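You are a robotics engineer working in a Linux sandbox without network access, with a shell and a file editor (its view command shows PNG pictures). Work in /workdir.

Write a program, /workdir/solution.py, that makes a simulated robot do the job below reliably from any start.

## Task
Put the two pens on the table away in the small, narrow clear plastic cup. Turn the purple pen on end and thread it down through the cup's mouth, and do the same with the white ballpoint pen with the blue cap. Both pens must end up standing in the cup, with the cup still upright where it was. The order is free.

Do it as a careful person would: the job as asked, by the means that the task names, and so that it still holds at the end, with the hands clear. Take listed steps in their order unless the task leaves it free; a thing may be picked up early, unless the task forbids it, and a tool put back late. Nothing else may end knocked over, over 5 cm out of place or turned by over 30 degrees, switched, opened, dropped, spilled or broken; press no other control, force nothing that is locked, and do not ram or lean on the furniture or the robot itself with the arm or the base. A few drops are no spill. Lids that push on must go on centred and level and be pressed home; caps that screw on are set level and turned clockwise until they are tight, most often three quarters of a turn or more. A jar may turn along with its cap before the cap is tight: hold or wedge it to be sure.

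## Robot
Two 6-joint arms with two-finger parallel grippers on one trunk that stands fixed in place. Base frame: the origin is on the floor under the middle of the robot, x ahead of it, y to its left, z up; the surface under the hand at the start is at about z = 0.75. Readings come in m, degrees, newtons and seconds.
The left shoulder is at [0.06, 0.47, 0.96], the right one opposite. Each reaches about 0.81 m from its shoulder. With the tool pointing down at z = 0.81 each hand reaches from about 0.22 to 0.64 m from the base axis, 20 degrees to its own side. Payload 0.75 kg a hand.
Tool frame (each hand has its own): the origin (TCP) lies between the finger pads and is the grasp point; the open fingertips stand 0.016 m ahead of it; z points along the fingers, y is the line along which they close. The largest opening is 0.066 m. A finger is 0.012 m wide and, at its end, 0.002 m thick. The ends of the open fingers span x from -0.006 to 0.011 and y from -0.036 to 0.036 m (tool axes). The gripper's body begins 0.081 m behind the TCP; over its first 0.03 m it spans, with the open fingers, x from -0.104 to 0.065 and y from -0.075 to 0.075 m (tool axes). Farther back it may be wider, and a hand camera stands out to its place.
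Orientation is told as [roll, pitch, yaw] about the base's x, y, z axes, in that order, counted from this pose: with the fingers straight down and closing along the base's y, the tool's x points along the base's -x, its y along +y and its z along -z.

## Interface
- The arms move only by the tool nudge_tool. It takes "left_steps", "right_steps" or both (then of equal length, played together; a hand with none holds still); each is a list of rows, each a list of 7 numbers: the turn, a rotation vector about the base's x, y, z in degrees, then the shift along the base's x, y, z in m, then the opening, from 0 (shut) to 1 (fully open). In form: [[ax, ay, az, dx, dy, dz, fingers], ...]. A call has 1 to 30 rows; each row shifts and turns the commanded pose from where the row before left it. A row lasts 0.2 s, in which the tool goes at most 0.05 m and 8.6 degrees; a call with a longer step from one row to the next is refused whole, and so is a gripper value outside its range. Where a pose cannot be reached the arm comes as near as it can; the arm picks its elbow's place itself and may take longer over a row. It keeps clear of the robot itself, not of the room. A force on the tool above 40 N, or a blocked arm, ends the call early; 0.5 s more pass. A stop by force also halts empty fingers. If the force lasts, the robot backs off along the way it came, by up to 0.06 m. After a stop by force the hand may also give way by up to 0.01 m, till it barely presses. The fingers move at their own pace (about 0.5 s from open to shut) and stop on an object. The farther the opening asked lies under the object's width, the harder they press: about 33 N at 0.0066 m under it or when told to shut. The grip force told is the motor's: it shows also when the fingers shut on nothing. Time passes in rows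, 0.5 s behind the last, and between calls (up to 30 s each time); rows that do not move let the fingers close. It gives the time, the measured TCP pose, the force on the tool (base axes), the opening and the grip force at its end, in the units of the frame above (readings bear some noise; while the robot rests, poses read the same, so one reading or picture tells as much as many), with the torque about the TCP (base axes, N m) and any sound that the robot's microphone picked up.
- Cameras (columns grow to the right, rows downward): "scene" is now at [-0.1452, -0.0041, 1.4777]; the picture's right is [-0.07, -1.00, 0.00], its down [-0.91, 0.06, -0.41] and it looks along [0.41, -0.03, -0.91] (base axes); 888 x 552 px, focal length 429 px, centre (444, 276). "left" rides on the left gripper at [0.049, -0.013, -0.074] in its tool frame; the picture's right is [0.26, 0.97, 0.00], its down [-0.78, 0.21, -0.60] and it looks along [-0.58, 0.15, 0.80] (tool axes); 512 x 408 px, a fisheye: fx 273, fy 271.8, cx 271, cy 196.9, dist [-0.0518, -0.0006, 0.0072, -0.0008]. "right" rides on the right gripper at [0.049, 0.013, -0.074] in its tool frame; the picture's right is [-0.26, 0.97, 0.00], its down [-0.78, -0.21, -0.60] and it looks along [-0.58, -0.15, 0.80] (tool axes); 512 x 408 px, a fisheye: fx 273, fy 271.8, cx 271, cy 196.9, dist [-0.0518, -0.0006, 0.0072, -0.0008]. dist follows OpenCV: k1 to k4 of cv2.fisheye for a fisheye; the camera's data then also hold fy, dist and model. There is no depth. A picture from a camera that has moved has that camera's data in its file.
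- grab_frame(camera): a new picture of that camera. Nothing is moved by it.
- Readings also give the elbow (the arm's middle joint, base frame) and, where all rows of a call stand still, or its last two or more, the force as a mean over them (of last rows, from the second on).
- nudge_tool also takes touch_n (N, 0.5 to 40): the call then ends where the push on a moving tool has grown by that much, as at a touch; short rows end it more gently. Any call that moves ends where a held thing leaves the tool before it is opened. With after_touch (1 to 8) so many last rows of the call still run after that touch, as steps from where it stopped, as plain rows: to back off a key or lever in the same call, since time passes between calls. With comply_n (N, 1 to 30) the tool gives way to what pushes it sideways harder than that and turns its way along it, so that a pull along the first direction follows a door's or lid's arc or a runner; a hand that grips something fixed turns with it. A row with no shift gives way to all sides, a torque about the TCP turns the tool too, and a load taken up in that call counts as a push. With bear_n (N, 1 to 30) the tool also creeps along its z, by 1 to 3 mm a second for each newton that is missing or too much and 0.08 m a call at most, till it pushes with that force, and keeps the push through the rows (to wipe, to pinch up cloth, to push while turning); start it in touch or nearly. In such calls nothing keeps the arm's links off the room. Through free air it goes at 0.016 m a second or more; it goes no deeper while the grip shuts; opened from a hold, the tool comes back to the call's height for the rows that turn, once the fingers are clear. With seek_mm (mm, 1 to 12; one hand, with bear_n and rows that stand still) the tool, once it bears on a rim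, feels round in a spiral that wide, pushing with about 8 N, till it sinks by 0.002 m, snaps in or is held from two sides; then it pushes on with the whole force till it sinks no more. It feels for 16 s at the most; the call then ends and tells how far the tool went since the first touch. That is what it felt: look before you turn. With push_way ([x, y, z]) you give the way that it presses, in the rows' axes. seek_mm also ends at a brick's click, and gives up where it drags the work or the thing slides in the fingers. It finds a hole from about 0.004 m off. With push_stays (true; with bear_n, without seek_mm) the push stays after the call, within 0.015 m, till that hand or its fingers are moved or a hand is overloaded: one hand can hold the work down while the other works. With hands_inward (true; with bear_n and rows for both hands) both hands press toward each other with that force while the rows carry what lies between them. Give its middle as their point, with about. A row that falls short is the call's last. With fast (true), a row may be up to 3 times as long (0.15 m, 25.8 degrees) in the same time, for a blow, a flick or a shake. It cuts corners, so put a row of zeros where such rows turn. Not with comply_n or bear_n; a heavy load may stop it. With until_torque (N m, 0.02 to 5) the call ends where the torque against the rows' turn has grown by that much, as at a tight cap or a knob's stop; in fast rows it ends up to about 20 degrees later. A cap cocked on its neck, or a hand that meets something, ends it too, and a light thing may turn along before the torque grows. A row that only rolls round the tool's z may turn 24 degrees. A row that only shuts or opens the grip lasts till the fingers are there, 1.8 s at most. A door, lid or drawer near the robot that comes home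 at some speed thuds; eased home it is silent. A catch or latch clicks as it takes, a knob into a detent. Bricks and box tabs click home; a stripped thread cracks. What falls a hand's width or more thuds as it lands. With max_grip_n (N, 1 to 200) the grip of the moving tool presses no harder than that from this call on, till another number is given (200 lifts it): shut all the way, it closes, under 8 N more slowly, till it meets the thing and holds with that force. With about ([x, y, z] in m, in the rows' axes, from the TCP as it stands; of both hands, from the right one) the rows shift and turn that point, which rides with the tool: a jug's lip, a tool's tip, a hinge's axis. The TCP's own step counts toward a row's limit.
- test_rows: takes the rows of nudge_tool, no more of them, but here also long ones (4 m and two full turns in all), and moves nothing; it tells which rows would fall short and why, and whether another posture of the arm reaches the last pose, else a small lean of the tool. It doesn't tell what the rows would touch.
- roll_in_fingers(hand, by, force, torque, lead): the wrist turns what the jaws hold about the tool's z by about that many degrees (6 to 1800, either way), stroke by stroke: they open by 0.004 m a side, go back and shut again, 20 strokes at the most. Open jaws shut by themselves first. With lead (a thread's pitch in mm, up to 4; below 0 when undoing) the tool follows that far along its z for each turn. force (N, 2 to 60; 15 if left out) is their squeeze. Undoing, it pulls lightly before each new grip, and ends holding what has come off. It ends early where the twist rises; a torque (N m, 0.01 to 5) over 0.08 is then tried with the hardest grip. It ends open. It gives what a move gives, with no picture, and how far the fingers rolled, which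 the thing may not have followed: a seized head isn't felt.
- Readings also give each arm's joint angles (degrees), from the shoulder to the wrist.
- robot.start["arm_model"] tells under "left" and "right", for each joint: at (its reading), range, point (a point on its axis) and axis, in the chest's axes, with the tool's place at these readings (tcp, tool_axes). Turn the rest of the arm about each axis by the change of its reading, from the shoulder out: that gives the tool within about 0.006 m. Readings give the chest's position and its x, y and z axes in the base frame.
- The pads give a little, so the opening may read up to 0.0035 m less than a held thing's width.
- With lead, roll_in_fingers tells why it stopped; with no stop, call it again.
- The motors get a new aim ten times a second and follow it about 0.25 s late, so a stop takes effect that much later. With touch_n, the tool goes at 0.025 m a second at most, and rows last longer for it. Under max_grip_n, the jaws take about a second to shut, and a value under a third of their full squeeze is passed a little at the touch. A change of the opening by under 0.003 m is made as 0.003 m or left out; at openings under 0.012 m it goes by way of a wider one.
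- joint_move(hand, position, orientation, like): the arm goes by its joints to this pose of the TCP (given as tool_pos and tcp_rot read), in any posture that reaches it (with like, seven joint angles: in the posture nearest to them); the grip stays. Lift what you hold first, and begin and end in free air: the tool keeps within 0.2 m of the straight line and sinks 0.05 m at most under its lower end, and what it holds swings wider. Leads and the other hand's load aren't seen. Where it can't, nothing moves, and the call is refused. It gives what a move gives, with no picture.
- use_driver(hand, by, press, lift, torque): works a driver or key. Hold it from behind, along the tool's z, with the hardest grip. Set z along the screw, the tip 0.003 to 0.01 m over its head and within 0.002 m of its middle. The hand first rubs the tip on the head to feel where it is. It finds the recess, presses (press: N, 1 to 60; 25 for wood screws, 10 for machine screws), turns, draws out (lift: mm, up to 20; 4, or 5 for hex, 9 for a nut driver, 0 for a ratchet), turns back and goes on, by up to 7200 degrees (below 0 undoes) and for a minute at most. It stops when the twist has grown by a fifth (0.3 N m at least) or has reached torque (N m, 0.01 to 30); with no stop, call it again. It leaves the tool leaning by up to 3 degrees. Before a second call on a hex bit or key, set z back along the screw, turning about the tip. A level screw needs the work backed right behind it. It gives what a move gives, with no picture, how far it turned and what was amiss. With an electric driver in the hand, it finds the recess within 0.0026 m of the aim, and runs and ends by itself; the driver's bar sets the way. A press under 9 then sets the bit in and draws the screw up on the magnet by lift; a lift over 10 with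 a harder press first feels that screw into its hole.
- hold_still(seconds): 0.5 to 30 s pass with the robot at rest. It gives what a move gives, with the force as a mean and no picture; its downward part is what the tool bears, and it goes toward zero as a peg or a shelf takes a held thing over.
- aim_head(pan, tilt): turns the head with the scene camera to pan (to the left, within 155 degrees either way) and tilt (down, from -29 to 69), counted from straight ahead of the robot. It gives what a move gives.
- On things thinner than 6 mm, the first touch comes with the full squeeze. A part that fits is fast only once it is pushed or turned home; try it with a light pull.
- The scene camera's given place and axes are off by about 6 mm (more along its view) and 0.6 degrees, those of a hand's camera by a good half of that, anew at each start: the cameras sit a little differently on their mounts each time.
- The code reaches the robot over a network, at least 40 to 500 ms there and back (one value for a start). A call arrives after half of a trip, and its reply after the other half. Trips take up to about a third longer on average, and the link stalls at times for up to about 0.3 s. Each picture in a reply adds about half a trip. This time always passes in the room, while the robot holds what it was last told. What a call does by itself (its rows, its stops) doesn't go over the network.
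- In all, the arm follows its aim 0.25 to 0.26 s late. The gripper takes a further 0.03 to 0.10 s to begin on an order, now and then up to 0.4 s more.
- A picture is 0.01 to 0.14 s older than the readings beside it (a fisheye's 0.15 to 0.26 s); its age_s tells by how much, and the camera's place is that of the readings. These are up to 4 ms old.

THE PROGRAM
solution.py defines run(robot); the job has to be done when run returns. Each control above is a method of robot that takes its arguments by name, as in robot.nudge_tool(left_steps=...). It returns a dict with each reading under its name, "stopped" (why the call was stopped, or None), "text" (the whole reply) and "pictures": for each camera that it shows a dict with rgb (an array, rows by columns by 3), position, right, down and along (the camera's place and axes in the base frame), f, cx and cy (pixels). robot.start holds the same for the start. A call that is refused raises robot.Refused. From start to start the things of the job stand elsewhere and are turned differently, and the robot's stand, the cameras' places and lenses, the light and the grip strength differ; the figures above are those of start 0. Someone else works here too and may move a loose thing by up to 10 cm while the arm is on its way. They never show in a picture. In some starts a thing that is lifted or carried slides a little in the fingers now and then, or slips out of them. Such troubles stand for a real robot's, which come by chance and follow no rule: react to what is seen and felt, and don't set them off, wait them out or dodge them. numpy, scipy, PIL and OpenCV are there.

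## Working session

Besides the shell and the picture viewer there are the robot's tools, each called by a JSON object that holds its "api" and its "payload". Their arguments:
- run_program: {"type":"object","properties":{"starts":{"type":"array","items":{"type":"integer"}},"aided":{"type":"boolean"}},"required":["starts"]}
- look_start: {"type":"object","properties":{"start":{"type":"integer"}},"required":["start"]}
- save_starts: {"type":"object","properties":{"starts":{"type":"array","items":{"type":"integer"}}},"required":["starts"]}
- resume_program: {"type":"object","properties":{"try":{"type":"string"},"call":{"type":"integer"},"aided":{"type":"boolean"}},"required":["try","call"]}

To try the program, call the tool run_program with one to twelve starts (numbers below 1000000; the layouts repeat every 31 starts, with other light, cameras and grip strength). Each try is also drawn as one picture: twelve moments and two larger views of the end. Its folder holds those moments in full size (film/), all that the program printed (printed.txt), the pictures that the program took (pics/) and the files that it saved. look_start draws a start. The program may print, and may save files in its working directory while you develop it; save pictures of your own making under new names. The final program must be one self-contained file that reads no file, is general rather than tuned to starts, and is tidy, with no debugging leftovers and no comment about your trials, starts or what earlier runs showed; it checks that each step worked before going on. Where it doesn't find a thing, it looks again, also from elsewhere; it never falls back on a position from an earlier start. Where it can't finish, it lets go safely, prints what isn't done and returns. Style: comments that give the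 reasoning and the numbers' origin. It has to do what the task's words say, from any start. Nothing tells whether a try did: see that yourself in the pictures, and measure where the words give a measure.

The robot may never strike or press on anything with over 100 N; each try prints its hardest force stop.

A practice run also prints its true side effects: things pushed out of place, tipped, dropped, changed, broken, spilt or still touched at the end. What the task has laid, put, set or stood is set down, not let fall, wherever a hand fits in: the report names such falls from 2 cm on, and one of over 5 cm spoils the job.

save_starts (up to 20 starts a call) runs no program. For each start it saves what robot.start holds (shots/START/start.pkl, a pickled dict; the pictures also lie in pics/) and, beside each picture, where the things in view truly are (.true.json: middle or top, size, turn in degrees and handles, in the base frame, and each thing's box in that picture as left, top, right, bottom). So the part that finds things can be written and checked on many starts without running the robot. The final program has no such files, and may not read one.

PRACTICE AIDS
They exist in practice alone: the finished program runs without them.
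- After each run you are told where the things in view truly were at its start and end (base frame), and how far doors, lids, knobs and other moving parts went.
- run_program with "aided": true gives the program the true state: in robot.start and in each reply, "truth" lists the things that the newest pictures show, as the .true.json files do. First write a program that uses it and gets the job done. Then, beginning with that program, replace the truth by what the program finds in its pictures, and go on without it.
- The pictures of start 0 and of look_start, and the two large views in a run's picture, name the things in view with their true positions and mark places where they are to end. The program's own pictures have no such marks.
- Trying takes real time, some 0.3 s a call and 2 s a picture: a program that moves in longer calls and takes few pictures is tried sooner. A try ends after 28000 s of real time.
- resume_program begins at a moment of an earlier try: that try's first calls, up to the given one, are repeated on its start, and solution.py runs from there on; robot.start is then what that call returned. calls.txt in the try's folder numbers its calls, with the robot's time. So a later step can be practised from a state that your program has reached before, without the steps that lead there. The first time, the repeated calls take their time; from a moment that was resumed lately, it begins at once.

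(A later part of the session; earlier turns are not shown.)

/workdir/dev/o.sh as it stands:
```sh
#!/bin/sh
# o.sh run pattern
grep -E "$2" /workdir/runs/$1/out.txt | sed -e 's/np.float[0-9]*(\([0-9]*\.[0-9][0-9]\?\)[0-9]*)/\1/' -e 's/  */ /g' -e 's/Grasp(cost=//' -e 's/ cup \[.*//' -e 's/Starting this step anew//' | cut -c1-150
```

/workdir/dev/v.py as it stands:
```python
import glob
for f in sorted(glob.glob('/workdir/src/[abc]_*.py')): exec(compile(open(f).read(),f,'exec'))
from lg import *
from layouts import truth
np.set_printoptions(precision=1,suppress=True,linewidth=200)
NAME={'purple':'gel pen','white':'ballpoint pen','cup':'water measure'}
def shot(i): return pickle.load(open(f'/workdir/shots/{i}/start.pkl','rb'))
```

{"api": "run_program", "payload": {"starts": [115,116,118,120,122,123,100,104,110,119,97,113], "aided": false}}

```text
start 115: the program ran to its end; ended at 190 s after 114 calls; force stops 0; side effects: none; picture: runs/012_start115/film.png
truly, at the start (base frame, m): gel pen middle [0.41, -0.17, 0.757], turned -141.0 degrees; water measure middle [0.607, -0.112, 0.788], turned 23.0 degrees; ballpoint pen middle [0.41, 0.063, 0.755], turned 22.0 degrees; PAID stamp middle [0.37, 0.25, 0.789], turned -90.0 degrees; ink pad middle [0.54, 0.24, 0.758], turned -90.0 degrees; orange middle [0.603, -0.375, 0.788]; apple middle [0.65, -0.303, 0.788], turned 90.0 degrees
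truly, at the end (base frame, m): gel pen middle [0.606, -0.113, 0.826], turned -18.0 degrees; water measure middle [0.607, -0.112, 0.788], turned 23.0 degrees; ballpoint pen middle [0.614, -0.103, 0.826], turned 153.0 degrees; junk mail envelope middle [0.43, 0.52, 0.76], turned 94.0 degrees; junk mail envelope middle [0.43, 0.52, 0.756], turned 91.0 degrees; junk mail envelope middle [0.43, 0.52, 0.752], turned 88.0 degrees; water bill envelope middle [0.42, 0.38, 0.752], turned 96.0 degrees; junk mail envelope middle [0.43, 0.65, 0.76], turned 94.0 degrees; PAID stamp middle [0.37, 0.25, 0.789], turned -90.0 degrees; junk mail envelope middle [0.43, 0.65, 0.756], turned 91.0 degrees; junk mail envelope middle [0.43, 0.65, 0.752], turned 88.0 degrees; orange middle [0.603, -0.375, 0.788]; ink pad middle [0.54, 0.24, 0.758], turned -90.0 degrees; calculator 0 key middle [0.643, 0.343, 0.768], slid to -0.0 (shut 0.0, open 0.002); fruit bowl middle [0.65, -0.35, 0.786], turned 90.0 degrees; apple middle [0.65, -0.303, 0.788], turned 90.0 degrees
truly, parts that move: calculator 0 key slides from 0 (shut) to 2 (open) mm: -0 at the start, -0 to -0 on the way, -0 at the end; calculator 00 key slides from 0 (shut) to 2 (open) mm: -0 at the start, -0 to -0 on the way, -0 at the end; stapler arm turns from 0 (shut) to 9 (open) degrees: -0 at the start, -0 to -0 on the way, -0 at the end; calculator TOTAL key slides from 0 (shut) to 2 (open) mm: -0 at the start, -0 to -0 on the way, -0 at the end; calculator PLUS key slides from 0 (shut) to 2 (open) mm: -0 at the start, -0 to -0 on the way, -0 at the end; calculator TIMES key slides from 0 (shut) to 2 (open) mm: -0 at the start, -0 to -0 on the way, -0 at the end; calculator MINUS key slides from 0 (shut) to 2 (open) mm: -0 at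 the start, -0 to -0 on the way, -0 at the end; calculator 3 key slides from 0 (shut) to 2 (open) mm: -0 at the start, -0 to -0 on the way, -0 at the end
114 The purple pen stands in the cup.
114 The white pen stands in the cup.

start 116: the program ran to its end; ended at 192 s after 116 calls; force stops 0; side effects: none; picture: runs/012_start116/film.png
truly, at the start (base frame, m): gel pen middle [0.526, -0.178, 0.757], turned -82.0 degrees; water measure middle [0.369, -0.115, 0.788], turned 167.0 degrees; ballpoint pen middle [0.479, 0.004, 0.755], turned -4.0 degrees; PAID stamp middle [0.37, 0.25, 0.789], turned -90.0 degrees; ink pad middle [0.54, 0.24, 0.758], turned -90.0 degrees; stapler arm middle [0.68, 0.082, 0.791], turned to -0.0 degrees (shut 0.0, open 9.0); stapler middle [0.68, 0.08, 0.766], turned 90.0 degrees; calculator TOTAL key middle [0.643, 0.247, 0.768], slid to -0.0 (shut 0.0, open 0.002); water bill envelope middle [0.42, 0.38, 0.752], turned 96.0 degrees; calculator TIMES key middle [0.643, 0.279, 0.768], slid to -0.0 (shut 0.0, open 0.002)
truly, at the end (base frame, m): gel pen middle [0.369, -0.119, 0.826], turned -178.0 degrees; water measure middle [0.369, -0.115, 0.788], turned 167.0 degrees; ballpoint pen middle [0.366, -0.107, 0.826], turned -176.0 degrees; junk mail envelope middle [0.43, 0.52, 0.76], turned 94.0 degrees; junk mail envelope middle [0.43, 0.52, 0.756], turned 91.0 degrees; junk mail envelope middle [0.43, 0.52, 0.752], turned 88.0 degrees; water bill envelope middle [0.42, 0.38, 0.752], turned 96.0 degrees; junk mail envelope middle [0.43, 0.65, 0.76], turned 94.0 degrees; PAID stamp middle [0.37, 0.25, 0.789], turned -90.0 degrees; junk mail envelope middle [0.43, 0.65, 0.756], turned 91.0 degrees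; junk mail envelope middle [0.43, 0.65, 0.752], turned 88.0 degrees; orange middle [0.603, -0.375, 0.788]; ink pad middle [0.54, 0.24, 0.758], turned -90.0 degrees; calculator 0 key middle [0.643, 0.343, 0.768], slid to -0.0 (shut 0.0, open 0.002); fruit bowl middle [0.65, -0.35, 0.786], turned 90.0 degrees; apple middle [0.65, -0.303, 0.788], turned 90.0 degrees
truly, parts that move: stapler arm turns from 0 (shut) to 9 (open) degrees: -0 at the start, -0 to -0 on the way, -0 at the end; calculator TOTAL key slides from 0 (shut) to 2 (open) mm: -0 at the start, -0 to -0 on the way, -0 at the end; calculator TIMES key slides from 0 (shut) to 2 (open) mm: -0 at the start, -0 to -0 on the way, -0 at the end; calculator 0 key slides from 0 (shut) to 2 (open) mm: -0 at the start, -0 to -0 on the way, -0 at the end; calculator 00 key slides from 0 (shut) to 2 (open) mm: -0 at the start, -0 to -0 on the way, -0 at the end; calculator 1 key slides from 0 (shut) to 2 (open) mm: -0 at the start, -0 to -0 on the way, -0 at the end; calculator PLUS key slides from 0 (shut) to 2 (open) mm: -0 at the start, -0 to -0 on the way, -0 at the end; calculator MINUS key slides from 0 (shut) to 2 (open) mm: -0 at the start, -0 to -0 on the way, -0 at the end
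116 The purple pen stands in the cup.
116 The white pen stands in the cup.

start 118: the program ran to its end; ended at 173 s after 110 calls; force stops 0; side effects: none; picture: runs/012_start118/film.png
truly, at the start (base frame, m): gel pen middle [0.321, -0.073, 0.757], turned 27.0 degrees; water measure middle [0.524, 0.113, 0.788], turned 146.0 degrees; ballpoint pen middle [0.397, 0.134, 0.755], turned -126.0 degrees; PAID stamp middle [0.32, 0.35, 0.789], turned -90.0 degrees; ink pad middle [0.49, 0.34, 0.758], turned -90.0 degrees; calculator TOTAL key middle [0.593, 0.347, 0.768], slid to -0.0 (shut 0.0, open 0.002); calculator TIMES key middle [0.593, 0.379, 0.768], slid to -0.0 (shut 0.0, open 0.002); calculator 00 key middle [0.593, 0.411, 0.768], slid to -0.0 (shut 0.0, open 0.002); calculator PLUS key middle [0.62, 0.347, 0.768], slid to -0.0 (shut 0.0, open 0.002); calculator 3 key middle [0.62, 0.379, 0.768], slid to -0.0 (shut 0.0, open 0.002); water bill envelope middle [0.37, 0.48, 0.752], turned 96.0 degrees; calculator 0 key middle [0.593, 0.443, 0.768], slid to -0.0 (shut 0.0, open 0.002); stapler arm middle [0.63, 0.181, 0.791], turned to -0.0 degrees (shut 0.0, open 9.0); calculator 2 key middle [0.62, 0.411, 0.768], slid to -0.0 (shut 0.0, open 0.002); calculator MINUS key middle [0.647, 0.347, 0.768], slid to -0.0 (shut 0.0, open 0.002); calculator 6 key middle [0.647, 0.379, 0.768], slid to -0.0 (shut 0.0, open 0.002)
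truly, at the end (base frame, m): gel pen middle [0.523, 0.108, 0.826], turned 160.0 degrees; water measure middle [0.524, 0.112, 0.788], turned 145.0 degrees; ballpoint pen middle [0.525, 0.12, 0.826], turned 18.0 degrees; water bill envelope middle [0.37, 0.48, 0.752], turned 96.0 degrees; PAID stamp middle [0.32, 0.35, 0.789], turned -90.0 degrees; junk mail envelope middle [0.38, 0.62, 0.76], turned 94.0 degrees; junk mail envelope middle [0.38, 0.62, 0.756], turned 91.0 degrees; junk mail envelope middle [0.38, 0.62, 0.752], turned 88.0 degrees; ink pad middle [0.49, 0.34, 0.758], turned -90.0 degrees; calculator 0 key middle [0.593, 0.443, 0.768], slid to -0.0 (shut 0.0, open 0.002); calculator 00 key middle [0.593, 0.411, 0.768], slid to -0.0 (shut 0.0, open 0.002); orange middle [0.553, -0.275, 0.788]; calculator TIMES key middle [0.593, 0.379, 0.768], slid to -0.0 (shut 0.0, open 0.002); junk mail envelope middle [0.38, 0.75, 0.76], turned 94.0 degrees; calculator TOTAL key middle [0.593, 0.347, 0.768], slid to -0.0 (shut 0.0, open 0.002); calculator 1 key middle [0.62, 0.443, 0.768], slid to -0.0 (shut 0.0, open 0.002)
truly, parts that move: calculator TOTAL key slides from 0 (shut) to 2 (open) mm: -0 at the start, -0 to -0 on the way, -0 at the end; calculator TIMES key slides from 0 (shut) to 2 (open) mm: -0 at the start, -0 to -0 on the way, -0 at the end; calculator 00 key slides from 0 (shut) to 2 (open) mm: -0 at the start, -0 to -0 on the way, -0 at the end; calculator PLUS key slides from 0 (shut) to 2 (open) mm: -0 at the start, -0 to -0 on the way, -0 at the end; calculator 3 key slides from 0 (shut) to 2 (open) mm: -0 at the start, -0 to -0 on the way, -0 at the end; calculator 0 key slides from 0 (shut) to 2 (open) mm: -0 at the start, -0 to -0 on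 the way, -0 at the end; stapler arm turns from 0 (shut) to 9 (open) degrees: -0 at the start, -0 to -0 on the way, -0 at the end; calculator 2 key slides from 0 (shut) to 2 (open) mm: -0 at the start, -0 to -0 on the way, -0 at the end
110 The purple pen stands in the cup.
110 The white pen stands in the cup.

start 120: the program ran to its end; ended at 337 s after 208 calls; force stops 3, the hardest at 40 N; side effects: none; picture: runs/012_start120/film.png
truly, at the start (base frame, m): gel pen middle [0.332, -0.24, 0.757], turned -45.0 degrees; water measure middle [0.611, 0.005, 0.788], turned -168.0 degrees; ballpoint pen middle [0.496, 0.124, 0.755], turned -83.0 degrees; PAID stamp middle [0.37, 0.25, 0.789], turned -90.0 degrees; ink pad middle [0.54, 0.24, 0.758], turned -90.0 degrees; water bill envelope middle [0.42, 0.38, 0.752], turned 96.0 degrees; calculator TOTAL key middle [0.643, 0.247, 0.768], slid to -0.0 (shut 0.0, open 0.002); stapler arm middle [0.68, 0.081, 0.791], turned to -0.0 degrees (shut 0.0, open 9.0)
truly, at the end (base frame, m): gel pen middle [0.607, 0.003, 0.826], turned -29.0 degrees; water measure middle [0.611, 0.005, 0.788], turned -168.0 degrees; ballpoint pen middle [0.613, 0.014, 0.826], turned 27.0 degrees; junk mail envelope middle [0.43, 0.52, 0.76], turned 94.0 degrees; junk mail envelope middle [0.43, 0.52, 0.756], turned 91.0 degrees; junk mail envelope middle [0.43, 0.52, 0.752], turned 88.0 degrees; water bill envelope middle [0.42, 0.38, 0.752], turned 96.0 degrees; PAID stamp middle [0.37, 0.25, 0.789], turned -90.0 degrees; junk mail envelope middle [0.43, 0.65, 0.76], turned 94.0 degrees; junk mail envelope middle [0.43, 0.65, 0.756], turned 91.0 degrees; junk mail envelope middle [0.43, 0.65,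 0.752], turned 88.0 degrees; orange middle [0.603, -0.375, 0.788]; ink pad middle [0.54, 0.24, 0.758], turned -90.0 degrees; calculator 0 key middle [0.643, 0.343, 0.768], slid to -0.0 (shut 0.0, open 0.002); fruit bowl middle [0.65, -0.35, 0.786], turned 90.0 degrees; apple middle [0.65, -0.303, 0.788], turned 90.0 degrees
truly, parts that move: calculator TOTAL key slides from 0 (shut) to 2 (open) mm: -0 at the start, -0 to -0 on the way, -0 at the end; stapler arm turns from 0 (shut) to 9 (open) degrees: -0 at the start, -0 to -0 on the way, -0 at the end; calculator 0 key slides from 0 (shut) to 2 (open) mm: -0 at the start, -0 to -0 on the way, -0 at the end; calculator 00 key slides from 0 (shut) to 2 (open) mm: -0 at the start, -0 to -0 on the way, -0 at the end; calculator 1 key slides from 0 (shut) to 2 (open) mm: -0 at the start, -0 to -0 on the way, -0 at the end; calculator TIMES key slides from 0 (shut) to 2 (open) mm: -0 at the start, -0 to -0 on the way, -0 at the end; calculator PLUS key slides from 0 (shut) to 2 (open) mm: -0 at the start, -0 to -0 on the way, -0 at the end; calculator 3 key slides from 0 (shut) to 2 (open) mm: -0 at the start, -0 to -0 on the way, -0 at the end
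23 Starting this step anew: left arm: the pen has slipped out
45 Starting this step anew: left arm: stopped in row 1 (left hand): the force on the tool passed its limit at 40 N (the readings are from after the stop); the commanded pose is now the mea
68 Starting this step anew: left arm: stopped in row 1 (left hand): the force on the tool passed its limit at 40 N (the readings are from after the stop); the commanded pose is now the mea
90 Starting this step anew: left arm: stopped in row 1 (left hand): the force on the tool passed its limit at 40 N (the readings are from after the stop); the commanded pose is now the mea
208 The purple pen stands in the cup.
208 The white pen stands in the cup.

start 122: the program ran to its end; ended at 186 s after 110 calls; force stops 0; side effects: none; picture: runs/012_start122/film.png
truly, at the start (base frame, m): gel pen middle [0.415, -0.258, 0.757], turned -67.0 degrees; water measure middle [0.597, 0.052, 0.788], turned 13.0 degrees; ballpoint pen middle [0.344, 0.112, 0.755], turned -63.0 degrees; PAID stamp middle [0.37, 0.25, 0.789], turned -90.0 degrees; ink pad middle [0.54, 0.24, 0.758], turned -90.0 degrees; water bill envelope middle [0.42, 0.38, 0.752], turned 96.0 degrees; orange middle [0.603, -0.375, 0.788]; calculator TOTAL key middle [0.643, 0.247, 0.768], slid to -0.0 (shut 0.0, open 0.002); apple middle [0.65, -0.303, 0.788], turned 90.0 degrees; stapler arm middle [0.68, 0.081, 0.791], turned to -0.0 degrees (shut 0.0, open 9.0)
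truly, at the end (base frame, m): gel pen middle [0.605, 0.044, 0.826], turned -44.0 degrees; water measure middle [0.599, 0.05, 0.788], turned 15.0 degrees; ballpoint pen middle [0.599, 0.057, 0.826], turned -151.0 degrees; junk mail envelope middle [0.43, 0.52, 0.76], turned 94.0 degrees; junk mail envelope middle [0.43, 0.52, 0.756], turned 91.0 degrees; junk mail envelope middle [0.43, 0.52, 0.752], turned 88.0 degrees; water bill envelope middle [0.42, 0.38, 0.752], turned 96.0 degrees; junk mail envelope middle [0.43, 0.65, 0.76], turned 94.0 degrees; PAID stamp middle [0.37, 0.25, 0.789], turned -90.0 degrees; junk mail envelope middle [0.43, 0.65, 0.756], turned 91.0 degrees; junk mail envelope middle [0.43, 0.65, 0.752], turned 88.0 degrees; orange middle [0.603, -0.375, 0.788]; ink pad middle [0.54, 0.24, 0.758], turned -90.0 degrees; fruit bowl middle [0.65, -0.35, 0.786], turned 90.0 degrees; calculator 0 key middle [0.643, 0.343, 0.768], slid to -0.0 (shut 0.0, open 0.002); apple middle [0.65, -0.303, 0.788], turned 90.0 degrees
truly, parts that move: calculator TOTAL key slides from 0 (shut) to 2 (open) mm: -0 at the start, -0 to -0 on the way, -0 at the end; stapler arm turns from 0 (shut) to 9 (open) degrees: -0 at the start, -0 to -0 on the way, -0 at the end; calculator 0 key slides from 0 (shut) to 2 (open) mm: -0 at the start, -0 to -0 on the way, -0 at the end; calculator 00 key slides from 0 (shut) to 2 (open) mm: -0 at the start, -0 to -0 on the way, -0 at the end; calculator 1 key slides from 0 (shut) to 2 (open) mm: -0 at the start, -0 to -0 on the way, -0 at the end; calculator TIMES key slides from 0 (shut) to 2 (open) mm: -0 at the start, -0 to -0 on the way, -0 at the end; calculator PLUS key slides from 0 (shut) to 2 (open) mm: -0 at the start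, -0 to -0 on the way, -0 at the end; calculator 3 key slides from 0 (shut) to 2 (open) mm: -0 at the start, -0 to -0 on the way, -0 at the end
110 The purple pen stands in the cup.
110 The white pen stands in the cup.

start 123: the program ran to its end; ended at 213 s after 118 calls; force stops 0; side effects: none; picture: runs/012_start123/film.png
truly, at the start (base frame, m): gel pen middle [0.34, -0.261, 0.757], turned -143.0 degrees; water measure middle [0.354, -0.081, 0.788], turned -14.0 degrees; ballpoint pen middle [0.485, 0.129, 0.755], turned -117.0 degrees; orange middle [0.553, -0.325, 0.788]; apple middle [0.6, -0.253, 0.788], turned 90.0 degrees; PAID stamp middle [0.32, 0.3, 0.789], turned -90.0 degrees; fruit bowl middle [0.6, -0.3, 0.786], turned 90.0 degrees; apple middle [0.641, -0.324, 0.788], turned -170.0 degrees; ink pad middle [0.49, 0.29, 0.758], turned -90.0 degrees; stapler arm middle [0.63, 0.131, 0.791], turned to -0.0 degrees (shut 0.0, open 9.0)
truly, at the end (base frame, m): gel pen middle [0.347, -0.084, 0.826], turned 10.0 degrees; water measure middle [0.354, -0.081, 0.788], turned -14.0 degrees; ballpoint pen middle [0.355, -0.072, 0.826], turned 32.0 degrees; water bill envelope middle [0.37, 0.43, 0.752], turned 96.0 degrees; junk mail envelope middle [0.38, 0.57, 0.76], turned 94.0 degrees; junk mail envelope middle [0.38, 0.57, 0.756], turned 91.0 degrees; junk mail envelope middle [0.38, 0.57, 0.752], turned 88.0 degrees; PAID stamp middle [0.32, 0.3, 0.789], turned -90.0 degrees; ink pad middle [0.49, 0.29, 0.758], turned -90.0 degrees; junk mail envelope middle [0.38, 0.7, 0.76], turned 94.0 degrees; orange middle [0.553, -0.325, 0.788]; junk mail envelope middle [0.38, 0.7, 0.756], turned 91.0 degrees; junk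 mail envelope middle [0.38, 0.7, 0.752], turned 88.0 degrees; calculator 0 key middle [0.593, 0.393, 0.768], slid to -0.0 (shut 0.0, open 0.002); calculator 00 key middle [0.593, 0.361, 0.768], slid to -0.0 (shut 0.0, open 0.002); calculator TIMES key middle [0.593, 0.329, 0.768], slid to -0.0 (shut 0.0, open 0.002)
truly, parts that move: stapler arm turns from 0 (shut) to 9 (open) degrees: -0 at the start, -0 to -0 on the way, -0 at the end; calculator 0 key slides from 0 (shut) to 2 (open) mm: -0 at the start, -0 to -0 on the way, -0 at the end; calculator 00 key slides from 0 (shut) to 2 (open) mm: -0 at the start, -0 to -0 on the way, -0 at the end; calculator TIMES key slides from 0 (shut) to 2 (open) mm: -0 at the start, -0 to -0 on the way, -0 at the end; calculator TOTAL key slides from 0 (shut) to 2 (open) mm: -0 at the start, -0 to -0 on the way, -0 at the end; calculator PLUS key slides from 0 (shut) to 2 (open) mm: -0 at the start, -0 to -0 on the way, -0 at the end; calculator 3 key slides from 0 (shut) to 2 (open) mm: -0 at the start, -0 to -0 on the way, -0 at the end; calculator MINUS key slides from 0 (shut) to 2 (open) mm: -0 at the start, -0 to -0 on the way, -0 at the end
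118 The purple pen stands in the cup.
118 The white pen stands in the cup.

start 100: the program ran to its end; ended at 185 s after 114 calls; force stops 0; side effects: none; picture: runs/012_start100/film.png
truly, at the start (base frame, m): gel pen middle [0.372, 0.01, 0.757], turned -178.0 degrees; water measure middle [0.536, -0.024, 0.788], turned -18.0 degrees; ballpoint pen middle [0.375, 0.183, 0.755], turned -160.0 degrees; PAID stamp middle [0.32, 0.3, 0.789], turned -90.0 degrees; ink pad middle [0.49, 0.29, 0.758], turned -90.0 degrees; apple middle [0.6, -0.253, 0.788], turned 90.0 degrees; orange middle [0.553, -0.325, 0.788]; water bill envelope middle [0.37, 0.43, 0.752], turned 96.0 degrees; stapler arm middle [0.63, 0.131, 0.791], turned to -0.0 degrees (shut 0.0, open 9.0); fruit bowl middle [0.6, -0.3, 0.786], turned 90.0 degrees; calculator TOTAL key middle [0.593, 0.297, 0.768], slid to -0.0 (shut 0.0, open 0.002); calculator TIMES key middle [0.593, 0.329, 0.768], slid to -0.0 (shut 0.0, open 0.002); stapler middle [0.63, 0.13, 0.766], turned 90.0 degrees; calculator PLUS key middle [0.62, 0.297, 0.768], slid to -0.0 (shut 0.0, open 0.002); apple middle [0.641, -0.324, 0.788], turned -170.0 degrees; calculator 00 key middle [0.593, 0.361, 0.768], slid to -0.0 (shut 0.0, open 0.002)
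truly, at the end (base frame, m): gel pen middle [0.536, -0.016, 0.826], turned 20.0 degrees; water measure middle [0.536, -0.024, 0.788], turned -18.0 degrees; ballpoint pen middle [0.539, -0.032, 0.826], turned 20.0 degrees; water bill envelope middle [0.37, 0.43, 0.752], turned 96.0 degrees; junk mail envelope middle [0.38, 0.57, 0.76], turned 94.0 degrees; junk mail envelope middle [0.38, 0.57, 0.756], turned 91.0 degrees; junk mail envelope middle [0.38, 0.57, 0.752], turned 88.0 degrees; PAID stamp middle [0.32, 0.3, 0.789], turned -90.0 degrees; ink pad middle [0.49, 0.29, 0.758], turned -90.0 degrees; orange middle [0.553, -0.325, 0.788]; junk mail envelope middle [0.38, 0.7, 0.76], turned 94.0 degrees; junk mail envelope middle [0.38, 0.7, 0.756], turned 91.0 degrees; junk mail envelope middle [0.38, 0.7, 0.752], turned 88.0 degrees; calculator 0 key middle [0.593, 0.393, 0.768], slid to -0.0 (shut 0.0, open 0.002); calculator 00 key middle [0.593, 0.361, 0.768], slid to -0.0 (shut 0.0, open 0.002); calculator TIMES key middle [0.593, 0.329, 0.768], slid to -0.0 (shut 0.0, open 0.002)
truly, parts that move: stapler arm turns from 0 (shut) to 9 (open) degrees: -0 at the start, -0 to -0 on the way, -0 at the end; calculator TOTAL key slides from 0 (shut) to 2 (open) mm: -0 at the start, -0 to -0 on the way, -0 at the end; calculator TIMES key slides from 0 (shut) to 2 (open) mm: -0 at the start, -0 to -0 on the way, -0 at the end; calculator PLUS key slides from 0 (shut) to 2 (open) mm: -0 at the start, -0 to -0 on the way, -0 at the end; calculator 00 key slides from 0 (shut) to 2 (open) mm: -0 at the start, -0 to -0 on the way, -0 at the end; calculator 0 key slides from 0 (shut) to 2 (open) mm: -0 at the start, -0 to -0 on the way, -0 at the end; calculator 3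 key slides from 0 (shut) to 2 (open) mm: -0 at the start, -0 to -0 on the way, -0 at the end; calculator 2 key slides from 0 (shut) to 2 (open) mm: -0 at the start, -0 to -0 on the way, -0 at the end
114 The purple pen stands in the cup.
114 The white pen stands in the cup.

start 104: the program ran to its end; ended at 189 s after 115 calls; force stops 0; side effects: none; picture: runs/012_start104/film.png
truly, at the start (base frame, m): gel pen middle [0.376, -0.292, 0.757], turned -72.0 degrees; water measure middle [0.556, -0.024, 0.788], turned -150.0 degrees; ballpoint pen middle [0.461, 0.071, 0.755], turned 94.0 degrees; PAID stamp middle [0.32, 0.25, 0.789], turned -90.0 degrees; orange middle [0.553, -0.375, 0.788]; apple middle [0.6, -0.303, 0.788], turned 90.0 degrees; ink pad middle [0.49, 0.24, 0.758], turned -90.0 degrees; fruit bowl middle [0.6, -0.35, 0.786], turned 90.0 degrees
truly, at the end (base frame, m): gel pen middle [0.557, -0.028, 0.826], turned -24.0 degrees; water measure middle [0.556, -0.024, 0.788], turned -150.0 degrees; ballpoint pen middle [0.562, -0.015, 0.826], turned -158.0 degrees; junk mail envelope middle [0.38, 0.52, 0.76], turned 94.0 degrees; junk mail envelope middle [0.38, 0.52, 0.756], turned 91.0 degrees; junk mail envelope middle [0.38, 0.52, 0.752], turned 88.0 degrees; water bill envelope middle [0.37, 0.38, 0.752], turned 96.0 degrees; junk mail envelope middle [0.38, 0.65, 0.76], turned 94.0 degrees; junk mail envelope middle [0.38, 0.65, 0.756], turned 91.0 degrees; PAID stamp middle [0.32, 0.25, 0.789], turned -90.0 degrees; junk mail envelope middle [0.38, 0.65, 0.752], turned 88.0 degrees; orange middle [0.553, -0.375, 0.788]; ink pad middle [0.49, 0.24, 0.758], turned -90.0 degrees; calculator 0 key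 middle [0.593, 0.343, 0.768], slid to -0.0 (shut 0.0, open 0.002); fruit bowl middle [0.6, -0.35, 0.786], turned 90.0 degrees; apple middle [0.6, -0.303, 0.788], turned 90.0 degrees
truly, parts that move: calculator 0 key slides from 0 (shut) to 2 (open) mm: -0 at the start, -0 to -0 on the way, -0 at the end; calculator 00 key slides from 0 (shut) to 2 (open) mm: -0 at the start, -0 to -0 on the way, -0 at the end; calculator 1 key slides from 0 (shut) to 2 (open) mm: -0 at the start, -0 to -0 on the way, -0 at the end; stapler arm turns from 0 (shut) to 9 (open) degrees: -0 at the start, -0 to -0 on the way, -0 at the end; calculator TOTAL key slides from 0 (shut) to 2 (open) mm: -0 at the start, -0 to -0 on the way, -0 at the end; calculator PLUS key slides from 0 (shut) to 2 (open) mm: -0 at the start, -0 to -0 on the way, -0 at the end; calculator TIMES key slides from 0 (shut) to 2 (open) mm: -0 at the start, -0 to -0 on the way, -0 at the end; calculator 3 key slides from 0 (shut) to 2 (open) mm: -0 at the start, -0 to -0 on the way, -0 at the end
115 The purple pen stands in the cup.
115 The white pen stands in the cup.

start 110: the program ran to its end; ended at 203 s after 113 calls; force stops 0; side effects: none; picture: runs/012_start110/film.png
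truly, at the start (base frame, m): gel pen middle [0.388, -0.233, 0.757], turned -119.0 degrees; water measure middle [0.411, 0.112, 0.788], turned -170.0 degrees; ballpoint pen middle [0.323, 0.033, 0.755], turned 85.0 degrees; PAID stamp middle [0.32, 0.3, 0.789], turned -90.0 degrees; ink pad middle [0.49, 0.29, 0.758], turned -90.0 degrees; stapler arm middle [0.63, 0.131, 0.791], turned to -0.0 degrees (shut 0.0, open 9.0); stapler middle [0.63, 0.13, 0.766], turned 90.0 degrees; calculator TOTAL key middle [0.593, 0.297, 0.768], slid to -0.0 (shut 0.0, open 0.002); calculator TIMES key middle [0.593, 0.329, 0.768], slid to -0.0 (shut 0.0, open 0.002); calculator PLUS key middle [0.62, 0.297, 0.768], slid to -0.0 (shut 0.0, open 0.002); orange middle [0.553, -0.325, 0.788]; water bill envelope middle [0.37, 0.43, 0.752], turned 96.0 degrees; apple middle [0.6, -0.253, 0.788], turned 90.0 degrees; calculator 3 key middle [0.62, 0.329, 0.768], slid to -0.0 (shut 0.0, open 0.002); calculator MINUS key middle [0.647, 0.297, 0.768], slid to -0.0 (shut 0.0, open 0.002); calculator 00 key middle [0.593, 0.361, 0.768], slid to -0.0 (shut 0.0, open 0.002)
truly, at the end (base frame, m): gel pen middle [0.41, 0.11, 0.826], turned -172.0 degrees; water measure middle [0.411, 0.112, 0.788], turned -170.0 degrees; ballpoint pen middle [0.414, 0.124, 0.826], turned 21.0 degrees; water bill envelope middle [0.37, 0.43, 0.752], turned 96.0 degrees; junk mail envelope middle [0.38, 0.57, 0.76], turned 94.0 degrees; junk mail envelope middle [0.38, 0.57, 0.756], turned 91.0 degrees; junk mail envelope middle [0.38, 0.57, 0.752], turned 88.0 degrees; PAID stamp middle [0.32, 0.3, 0.789], turned -90.0 degrees; ink pad middle [0.49, 0.29, 0.758], turned -90.0 degrees; orange middle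 [0.553, -0.325, 0.788]; junk mail envelope middle [0.38, 0.7, 0.76], turned 94.0 degrees; junk mail envelope middle [0.38, 0.7, 0.756], turned 91.0 degrees; junk mail envelope middle [0.38, 0.7, 0.752], turned 88.0 degrees; calculator 0 key middle [0.593, 0.393, 0.768], slid to -0.0 (shut 0.0, open 0.002); calculator 00 key middle [0.593, 0.361, 0.768], slid to -0.0 (shut 0.0, open 0.002); calculator TIMES key middle [0.593, 0.329, 0.768], slid to -0.0 (shut 0.0, open 0.002)
truly, parts that move: stapler arm turns from 0 (shut) to 9 (open) degrees: -0 at the start, -0 to -0 on the way, -0 at the end; calculator TOTAL key slides from 0 (shut) to 2 (open) mm: -0 at the start, -0 to -0 on the way, -0 at the end; calculator TIMES key slides from 0 (shut) to 2 (open) mm: -0 at the start, -0 to -0 on the way, -0 at the end; calculator PLUS key slides from 0 (shut) to 2 (open) mm: -0 at the start, -0 to -0 on the way, -0 at the end; calculator 3 key slides from 0 (shut) to 2 (open) mm: -0 at the start, -0 to -0 on the way, -0 at the end; calculator MINUS key slides from 0 (shut) to 2 (open) mm: -0 at the start, -0 to -0 on the way, -0 at the end; calculator 00 key slides from 0 (shut) to 2 (open) mm: -0 at the start, -0 to -0 on the way, -0 at the end; calculator 0 key slides from 0 (shut) to 2 (open) mm: -0 at the start, -0 to -0 on the way, -0 at the end
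113 The purple pen stands in the cup.
113 The white pen stands in the cup.

start 119: the program ran to its end; ended at 193 s after 112 calls; force stops 0; side effects: none; picture: runs/012_start119/film.png
truly, at the start (base frame, m): gel pen middle [0.417, -0.123, 0.757], turned -25.0 degrees; water measure middle [0.372, -0.005, 0.788], turned 100.0 degrees; ballpoint pen middle [0.324, 0.166, 0.755], turned 27.0 degrees; PAID stamp middle [0.37, 0.3, 0.789], turned -90.0 degrees; ink pad middle [0.54, 0.29, 0.758], turned -90.0 degrees; water bill envelope middle [0.42, 0.43, 0.752], turned 96.0 degrees
truly, at the end (base frame, m): gel pen middle [0.371, -0.009, 0.826], turned -156.0 degrees; water measure middle [0.372, -0.005, 0.788], turned 100.0 degrees; ballpoint pen middle [0.372, 0.004, 0.826], turned -12.0 degrees; water bill envelope middle [0.42, 0.43, 0.752], turned 96.0 degrees; junk mail envelope middle [0.43, 0.57, 0.76], turned 94.0 degrees; junk mail envelope middle [0.43, 0.57, 0.756], turned 91.0 degrees; PAID stamp middle [0.37, 0.3, 0.789], turned -90.0 degrees; junk mail envelope middle [0.43, 0.57, 0.752], turned 88.0 degrees; junk mail envelope middle [0.43, 0.7, 0.76], turned 94.0 degrees; junk mail envelope middle [0.43, 0.7, 0.756], turned 91.0 degrees; junk mail envelope middle [0.43, 0.7, 0.752], turned 88.0 degrees; ink pad middle [0.54, 0.29, 0.758], turned -90.0 degrees; orange middle [0.603, -0.325, 0.788]; calculator 0 key middle [0.643, 0.393, 0.768], slid to -0.0 (shut 0.0, open 0.002); calculator 00 key middle [0.643, 0.361, 0.768], slid to -0.0 (shut 0.0, open 0.002); calculator TIMES key middle [0.643, 0.329, 0.768], slid to -0.0 (shut 0.0, open 0.002)
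truly, parts that move: calculator 0 key slides from 0 (shut) to 2 (open) mm: -0 at the start, -0 to -0 on the way, -0 at the end; calculator 00 key slides from 0 (shut) to 2 (open) mm: -0 at the start, -0 to -0 on the way, -0 at the end; calculator TIMES key slides from 0 (shut) to 2 (open) mm: -0 at the start, -0 to -0 on the way, -0 at the end; calculator 1 key slides from 0 (shut) to 2 (open) mm: -0 at the start, -0 to -0 on the way, -0 at the end; stapler arm turns from 0 (shut) to 9 (open) degrees: -0 at the start, -0 to -0 on the way, -0 at the end; calculator TOTAL key slides from 0 (shut) to 2 (open) mm: -0 at the start, -0 to -0 on the way, -0 at the end; calculator PLUS key slides from 0 (shut) to 2 (open) mm: -0 at the start, -0 to -0 on the way, -0 at the end; calculator 3 key slides from 0 (shut) to 2 (open) mm: -0 at the start, -0 to -0 on the way, -0 at the end
112 The purple pen stands in the cup.
112 The white pen stands in the cup.

start 97: the program ran to its end; ended at 208 s after 115 calls; force stops 0; side effects: none; picture: runs/012_start97/film.png
truly, at the start (base frame, m): gel pen middle [0.355, -0.13, 0.757], turned 59.0 degrees; water measure middle [0.488, -0.009, 0.788], turned -175.0 degrees; ballpoint pen middle [0.562, 0.193, 0.755], turned 170.0 degrees; PAID stamp middle [0.37, 0.35, 0.789], turned -90.0 degrees; orange middle [0.603, -0.275, 0.788]; ink pad middle [0.54, 0.34, 0.758], turned -90.0 degrees; apple middle [0.65, -0.203, 0.788], turned 90.0 degrees; fruit bowl middle [0.65, -0.25, 0.786], turned 90.0 degrees
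truly, at the end (base frame, m): gel pen middle [0.485, -0.011, 0.826], turned -11.0 degrees; water measure middle [0.488, -0.009, 0.788], turned -175.0 degrees; ballpoint pen middle [0.491, 0.001, 0.826], turned 11.0 degrees; PAID stamp middle [0.37, 0.35, 0.789], turned -90.0 degrees; water bill envelope middle [0.42, 0.48, 0.752], turned 96.0 degrees; junk mail envelope middle [0.43, 0.62, 0.76], turned 94.0 degrees; junk mail envelope middle [0.43, 0.62, 0.756], turned 91.0 degrees; junk mail envelope middle [0.43, 0.62, 0.752], turned 88.0 degrees; ink pad middle [0.54, 0.34, 0.758], turned -90.0 degrees; junk mail envelope middle [0.43, 0.75, 0.76], turned 94.0 degrees; junk mail envelope middle [0.43, 0.75, 0.756], turned 91.0 degrees; junk mail envelope middle [0.43, 0.75, 0.752], turned 88.0 degrees; calculator 0 key middle [0.643, 0.443, 0.768], slid to -0.0 (shut 0.0, open 0.002); calculator 00 key middle [0.643, 0.411, 0.768], slid to -0.0 (shut 0.0, open 0.002); orange middle [0.603, -0.275, 0.788]; calculator TIMES key middle [0.643, 0.379, 0.768], slid to -0.0 (shut 0.0, open 0.002)
truly, parts that move: calculator 0 key slides from 0 (shut) to 2 (open) mm: -0 at the start, -0 to -0 on the way, -0 at the end; calculator 00 key slides from 0 (shut) to 2 (open) mm: -0 at the start, -0 to -0 on the way, -0 at the end; calculator TIMES key slides from 0 (shut) to 2 (open) mm: -0 at the start, -0 to -0 on the way, -0 at the end; stapler arm turns from 0 (shut) to 9 (open) degrees: -0 at the start, -0 to -0 on the way, -0 at the end; calculator TOTAL key slides from 0 (shut) to 2 (open) mm: -0 at the start, -0 to -0 on the way, -0 at the end; calculator PLUS key slides from 0 (shut) to 2 (open) mm: -0 at the start, -0 to -0 on the way, -0 at the end; calculator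 MINUS key slides from 0 (shut) to 2 (open) mm: -0 at the start, -0 to -0 on the way, -0 at the end; calculator 3 key slides from 0 (shut) to 2 (open) mm: -0 at the start, -0 to -0 on the way, -0 at the end
115 The purple pen stands in the cup.
115 The white pen stands in the cup.

start 113: the program ran to its end; ended at 175 s after 113 calls; force stops 0; side effects: none; picture: runs/012_start113/film.png
truly, at the start (base frame, m): gel pen middle [0.523, -0.089, 0.757], turned -94.0 degrees; water measure middle [0.489, 0.012, 0.788], turned 24.0 degrees; ballpoint pen middle [0.531, 0.204, 0.755], turned 150.0 degrees; orange middle [0.553, -0.275, 0.788]; PAID stamp middle [0.32, 0.35, 0.789], turned -90.0 degrees; apple middle [0.6, -0.203, 0.788], turned 90.0 degrees; fruit bowl middle [0.6, -0.25, 0.786], turned 90.0 degrees; ink pad middle [0.49, 0.34, 0.758], turned -90.0 degrees; apple middle [0.641, -0.274, 0.788], turned -170.0 degrees; stapler arm middle [0.63, 0.181, 0.791], turned to -0.0 degrees (shut 0.0, open 9.0); water bill envelope middle [0.37, 0.48, 0.752], turned 96.0 degrees
truly, at the end (base frame, m): gel pen middle [0.484, 0.01, 0.826], turned 163.0 degrees; water measure middle [0.489, 0.012, 0.788], turned 24.0 degrees; ballpoint pen middle [0.495, 0.022, 0.826], turned -165.0 degrees; water bill envelope middle [0.37, 0.48, 0.752], turned 96.0 degrees; PAID stamp middle [0.32, 0.35, 0.789], turned -90.0 degrees; junk mail envelope middle [0.38, 0.62, 0.76], turned 94.0 degrees; junk mail envelope middle [0.38, 0.62, 0.756], turned 91.0 degrees; junk mail envelope middle [0.38, 0.62, 0.752], turned 88.0 degrees; ink pad middle [0.49, 0.34, 0.758], turned -90.0 degrees; calculator 0 key middle [0.593, 0.443, 0.768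], slid to -0.0 (shut 0.0, open 0.002); calculator 00 key middle [0.593, 0.411, 0.768], slid to -0.0 (shut 0.0, open 0.002); calculator TIMES key middle [0.593, 0.379, 0.768], slid to -0.0 (shut 0.0, open 0.002); orange middle [0.553, -0.275, 0.788]; calculator TOTAL key middle [0.593, 0.347, 0.768], slid to -0.0 (shut 0.0, open 0.002); calculator 1 key middle [0.62, 0.443, 0.768], slid to -0.0 (shut 0.0, open 0.002); junk mail envelope middle [0.38, 0.75, 0.76], turned 94.0 degrees
truly, parts that move: stapler arm turns from 0 (shut) to 9 (open) degrees: -0 at the start, -0 to -0 on the way, -0 at the end; calculator 0 key slides from 0 (shut) to 2 (open) mm: -0 at the start, -0 to -0 on the way, -0 at the end; calculator 00 key slides from 0 (shut) to 2 (open) mm: -0 at the start, -0 to -0 on the way, -0 at the end; calculator TIMES key slides from 0 (shut) to 2 (open) mm: -0 at the start, -0 to -0 on the way, -0 at the end; calculator TOTAL key slides from 0 (shut) to 2 (open) mm: -0 at the start, -0 to -0 on the way, -0 at the end; calculator 1 key slides from 0 (shut) to 2 (open) mm: -0 at the start, -0 to -0 on the way, -0 at the end; calculator PLUS key slides from 0 (shut) to 2 (open) mm: -0 at the start, -0 to -0 on the way, -0 at the end; calculator MINUS key slides from 0 (shut) to 2 (open) mm: -0 at the start, -0 to -0 on the way, -0 at the end
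113 The purple pen stands in the cup.
113 The white pen stands in the cup.
```

```bash
cd /workdir
dev/o.sh 012_start120 "." | head -50; cat /tmp/l1.py; python3 /tmp/l1.py 012_start120 8 50 | cut -c1-170
```

```text
[4] cup 0.74 [611.7 16.9] 0.32
[4] pick white [495.2 136.6] 0.15, hand='left', end=1, slant=10)
[6] cup 0.73 [611.8 17. ] 0.14
[7] hover white d [-2.7 -9.6 0. ] turn -1.6 [[27, 87]]
[10] hover white d [ 2.3 -3.1 0. ] turn -0.5 [[0, 90]]
[23] STOP stopped in row 7 (left hand): the held thing left the tool; the commanded pose is now the measured one
[23] PRINT : left arm: the pen has slipped out
[27] cup 0.74 [612. 17.] 0.32
[27] pick white [491.7 134.2] 0.16, hand='left', end=1, slant=10)
[29] cup 0.73 [611.8 17. ] 0.14
[30] hover white d [-1.8 -9.3 0. ] turn -1.5 [[30, 87]]
[33] hover white d [ 1.2 -2.7 0. ] turn -0.6 [[0, 90]]
[45] STOP stopped in row 1 (left hand): the force on the tool passed its limit at 40 N (the readings are from after the stop); the commanded pose is n
[45] PRINT : left arm: stopped in row 1 (left hand): the force on the tool passed its limit at 40 N (the readings are from after the stop); the comman
[50] cup 0.74 [612.1 17.1] 0.32
[50] pick white [492.9 137.5] 0.22, hand='left', end=1, slant=10)
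[52] cup 0.73 [611.7 16.9] 0.14
[53] hover white d [-2.8 -9.4 0. ] turn -1.5 [[30, 87]]
[56] hover white d [ 0.1 -2.7 0. ] turn -0.3 [[0, 90]]
[68] STOP stopped in row 1 (left hand): the force on the tool passed its limit at 40 N (the readings are from after the stop); the commanded pose is n
[68] PRINT : left arm: stopped in row 1 (left hand): the force on the tool passed its limit at 40 N (the readings are from after the stop); the comman
[73] cup 0.74 [612. 17.] 0.32
[73] pick white [493.8 142.1] 0.47, hand='left', end=1, slant=10)
[75] cup 0.73 [611.9 17. ] 0.14
[76] hover white d [-2.3 -9.3 0. ] turn -1.5 [[30, 87]]
[79] hover white d [ 1.8 -3. 0. ] turn -0.5 [[0, 90]]
[90] STOP stopped in row 1 (left hand): the force on the tool passed its limit at 40 N (the readings are from after the stop); the commanded pose is n
[90] PRINT : left arm: stopped in row 1 (left hand): the force on the tool passed its limit at 40 N (the readings are from after the stop); the comman
[95] cup 0.74 [612.1 17.1] 0.32
[95] pick white [493.6 144.4] 0.47, hand='left', end=1, slant=10)
[97] cup 0.73 [612. 17.] 0.14
[98] hover white d [-1.5 -9.5 0. ] turn -1.4 [[27, 87]]
[101] hover white d [ 1.2 -2.6 0. ] turn -0.6 [[0, 90]]
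[113] gap 0.0092
[115] cup 0.73 [612. 17.1] 0.14
[117] anchor 0.56 [0.5 8.7 0.1] [-0.7 -2.2 1.7]
[120] see_held white tip [-18.8 38.8 181.9] lean [0.4 0.9] dtip [-1.7 13.9 3.2] [[48, 75], [36, 81]]
[125] see_held white tip [ -3.8 11.3 126.3] lean [-0.3 0.9] dtip [ 2.5 1.5 -1.5] [[45, 78], [33, 81]]
[129] see_held white tip [ 2.1 0. 90.5] lean [0.2 1.3] dtip [ 1.9 0.9 -1.5] [[48, 54], [33, 60]]
[135] thread white tip [ 2. 1.1 58.1] lean [-0.1 0.6] dtip [ 1.2 1.5 -1.6] [[48, 45], [39, 63]]
[147] find_standing white tip [-0.8 3.5 3.5] lean [2. 3.8] dtip [-0.8 3.5 0. ] [[0, 36], [0, 54]]
[147] find_standing white tip [2.9 8.5 3.5] lean [-0.9 -0.2] dtip [ 2.9 8.5 -0. ] [[0, 60], [0, 72]]
[149] cup 0.71 [611.9 16.9] 0.32
[149] pick purple [ 329.9 -228. ] 0.94, hand='right', end=1, slant=10)
[151] cup 0.70 [612. 17.] 0.14
[152] hover purple d [-3.7 -9.5 0. ] turn -1.1 [[108]]
[154] hover purple d [ 2.8 -0.7 0. ] turn -0.2 [[90]]
[166] gap 0.0156
[168] cup 0.71 [611.9 16.9] 0.14
[170] anchor 0.76 [-7. 16.4 0.5] [-0.8 -0.7 2.1]
import sys;sys.path.insert(0,'/workdir/dev')
exec(open('/workdir/dev/v.py').read())
s,log=load(sys.argv[1]);lo,hi=int(sys.argv[2]),int(sys.argv[3])
for i,(n,tag,kw,o) in enumerate(log):
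    if lo<=i+1<=hi and n!='grab_frame':
        T={t['name']:t for t in o.get('truth') or []}
        h='left' if 'left_steps' in kw else 'right'
        rows=np.array(kw.get(h+'_steps',[[0]*7]))
        print(i+1,tag[-18:],h[0],len(rows),'d',rows[:,3:6].sum(0)*1e3,rows[:,:3].sum(0),'at',np.array(o.get(h+'_tool_pos',[0]))*1e3,'F',o.get(h+'_force'),o.get(h+'_finger_gap'),*['%s %s %s'%(k[:3],(np.array(T[k].get('centre',[0]))*1e3).round().astype(int),T[k].get('tilt')) for k in NAME.values() if k in T])
8 _pk2/pick/go/glide l 6 d [ -3.9  -8.1 -79. ] [-0.5 -0.7 -1.8] at [433.6 124.1 803.2] F [1.2, -1.5, 6.2] 0.0361
9 _pk2/pick/go/glide l 3 d [ 7.5 -4.3  6.1] [-1.2 -0.8 -0.2] at [438.6 120.1 805. ] F [-5.0, 4.8, 3.8] 0.0361
11 _pk2/pick/go/glide l 5 d [ -3.9   0.5 -30.7] [ 0.6  0.2 -0.3] at [437.7 120.7 778. ] F [3.3, -2.3, 5.2] 0.0361
12 _pk2/pick/go/glide l 3 d [ 4.1 -5.3  3.3] [-0.8 -0.4 -0.5] at [440.6 116.9 777. ] F [-12.4, 14.1, 1.5] 0.0361
13 k/touch_down/glide l 3 d [ 0.1 -0.1 -2.5] [-0.1 -0.   0.3] at [440.1 117.5 774.7] F [-10.0, 11.3, 4.2] 0.0361
14 k/touch_down/glide l 3 d [-0.  -0.  -2.5] [0. 0. 0.] at [439.8 116.9 772.7] F [-6.6, 7.7, 4.0] 0.0361
15 k/touch_down/glide l 3 d [ 0.  -0.  -2.5] [ 0. -0. -0.] at [440.  116.6 771. ] F [-6.9, 7.6, 4.5] 0.0361
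16 k/touch_down/glide l 3 d [ 0.  -0.  -2.5] [-0. -0.  0.] at [440.2 116.2 769.2] F [-4.0, 5.0, 5.3] 0.0361
17 k/touch_down/glide l 3 d [ 0.   0.  -2.5] [ 0. -0. -0.] at [439.9 116.4 766.6] F [-4.5, 5.6, 6.5] 0.0361
18 k/touch_down/glide l 3 d [ 0.  -0.  -2.5] [-0. -0.  0.] at [439.9 116.2 766.5] F [-10.5, 9.8, 9.0] 0.0366
19 k/touch_down/glide l 3 d [ 0.   0.  -2.5] [-0.  0.  0.] at [440.1 116.  766.5] F [-7.8, 5.3, 11.8] 0.0368
20 k/touch_down/glide l 3 d [ 0.  -0.  -2.5] [-0. -0. -0.] at [440.6 115.4 766.7] F [-5.7, 4.6, 15.0] 0.0375
21 k/touch_down/shift l 1 d [0.  0.  3.5] [0. 0. 0.] at [440.6 115.4 766.7] F [-7.8, 6.8, 11.9] 0.0375
22 _pk2/pick/fingers l 6 d [0. 0. 0.] [0. 0. 0.] at [442.4 116.3 766.6] F [-4.7, 6.2, 8.6] 0.0092
23 _pk2/pick/glide l 8 d [  3.3  -3.8 123.3] [-1.1 -1.  -0.1] at [442.1 114.3 846.7] F [-0.7, 0.3, 0.9] 0.0
24 y/back_off/fingers l 3 d [0. 0. 0.] [0. 0. 0.] at [442.2 114.3 846.7] F [-1.4, 1.3, -0.1] 0.0269
25 way/back_off/glide l 9 d [-5.3 -0.6 64.6] [ 0.  0. -0.] at [437.1 115.4 895.5] F [0.6, 1.0, -8.9] 0.0269
26 /park/travel/sweep l 27 d [-106.8  356.3   98.7] [-14.4   4.5 174.4] at [ 336.1  467.4 1015.5] F [10.7, -0.6, 2.3] 0.0269
28 /pick/travel/sweep l 28 d [ 106.3 -343.4 -134. ] [  25.2   -9.5 -170. ] at [437.9 126.6 883.1] F [-7.4, 7.5, 0.7] 0.0361
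31 _pk2/pick/go/glide l 6 d [ -6.2  -5.1 -80.7] [ 0.9  1.  -1.2] at [432.5 120.3 802.4] F [2.7, -2.1, 5.6] 0.0361
32 _pk2/pick/go/glide l 4 d [ 7.4 -7.1 23.4] [-1.6 -1.8 -0.7] at [434.4 118.6 806.3] F [-4.2, 3.8, -6.4] 0.0361
34 _pk2/pick/go/glide l 7 d [ -4.4   3.7 -48.2] [ 1.3  1.4 -0.1] at [433.7 116.7 777.9] F [4.1, -4.1, 5.3] 0.0361
35 _pk2/pick/go/glide l 3 d [ 5.7 -0.3  3.2] [-0.  -0.3 -0.4] at [437.1 117.9 778.2] F [-9.9, 10.2, 3.4] 0.0361
36 k/touch_down/glide l 3 d [ 0.8 -1.1 -2.4] [-0.3 -0.2 -0.1] at [437.7 117.  775.8] F [-9.3, 8.1, 4.5] 0.0361
37 k/touch_down/glide l 3 d [ 0.  -0.  -2.5] [ 0.  0. -0.] at [437.8 117.  773.6] F [-8.5, 8.0, 5.0] 0.0361
38 k/touch_down/glide l 3 d [-0.  -0.  -2.5] [ 0. -0. -0.] at [438.5 116.2 772.6] F [-5.3, 6.0, 4.0] 0.0361
39 k/touch_down/glide l 3 d [ 0.   0.  -2.5] [0. 0. 0.] at [438.5 116.4 769.8] F [-4.9, 6.1, 5.5] 0.0361
40 k/touch_down/glide l 3 d [ 0.  -0.  -2.5] [-0. -0. -0.] at [438.4 116.3 766.5] F [-5.9, 4.7, 5.6] 0.0361
41 k/touch_down/glide l 3 d [ 0.   0.  -2.5] [ 0. -0. -0.] at [438.5 116.1 766.4] F [-5.8, 5.0, 8.5] 0.0366
42 k/touch_down/glide l 3 d [ 0.   0.  -2.5] [0. 0. 0.] at [438.6 115.9 766.4] F [-8.5, 7.5, 11.6] 0.0368
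43 k/touch_down/glide l 3 d [ 0.   0.  -2.5] [-0. -0. -0.] at [438.8 115.8 766.6] F [-6.4, 5.3, 15.7] 0.0373
44 k/touch_down/shift l 1 d [0.  0.  3.5] [0. 0. 0.] at [438.8 115.8 766.6] F [-2.6, 2.8, 11.9] 0.0373
45 _pk2/pick/fingers l 6 d [0. 0. 0.] [0. 0. 0.] at [440.3 117.5 766.3] F [0.5, -0.1, -2.3] 0.0152
46 y/back_off/fingers l 3 d [0. 0. 0.] [0. 0. 0.] at [440.2 118.4 766.8] F [1.9, -1.0, -1.6] 0.0271
47 way/back_off/glide l 10 d [-4.1 -6.1 77.6] [-1.1 -0.9 -0.4] at [433.8 115.9 828.9] F [0.2, -0.4, -7.4] 0.0271
48 way/back_off/glide l 5 d [ 0.  -0.  47.1] [0. 0. 0.] at [436.4 113.1 876.2] F [-1.2, 1.4, -9.3] 0.0271
49 /park/travel/sweep l 27 d [-106.2  358.6  119. ] [-16.3   6.7 173.7] at [ 335.5  466.3 1016. ] F [13.1, -2.0, 2.6] 0.0271
```

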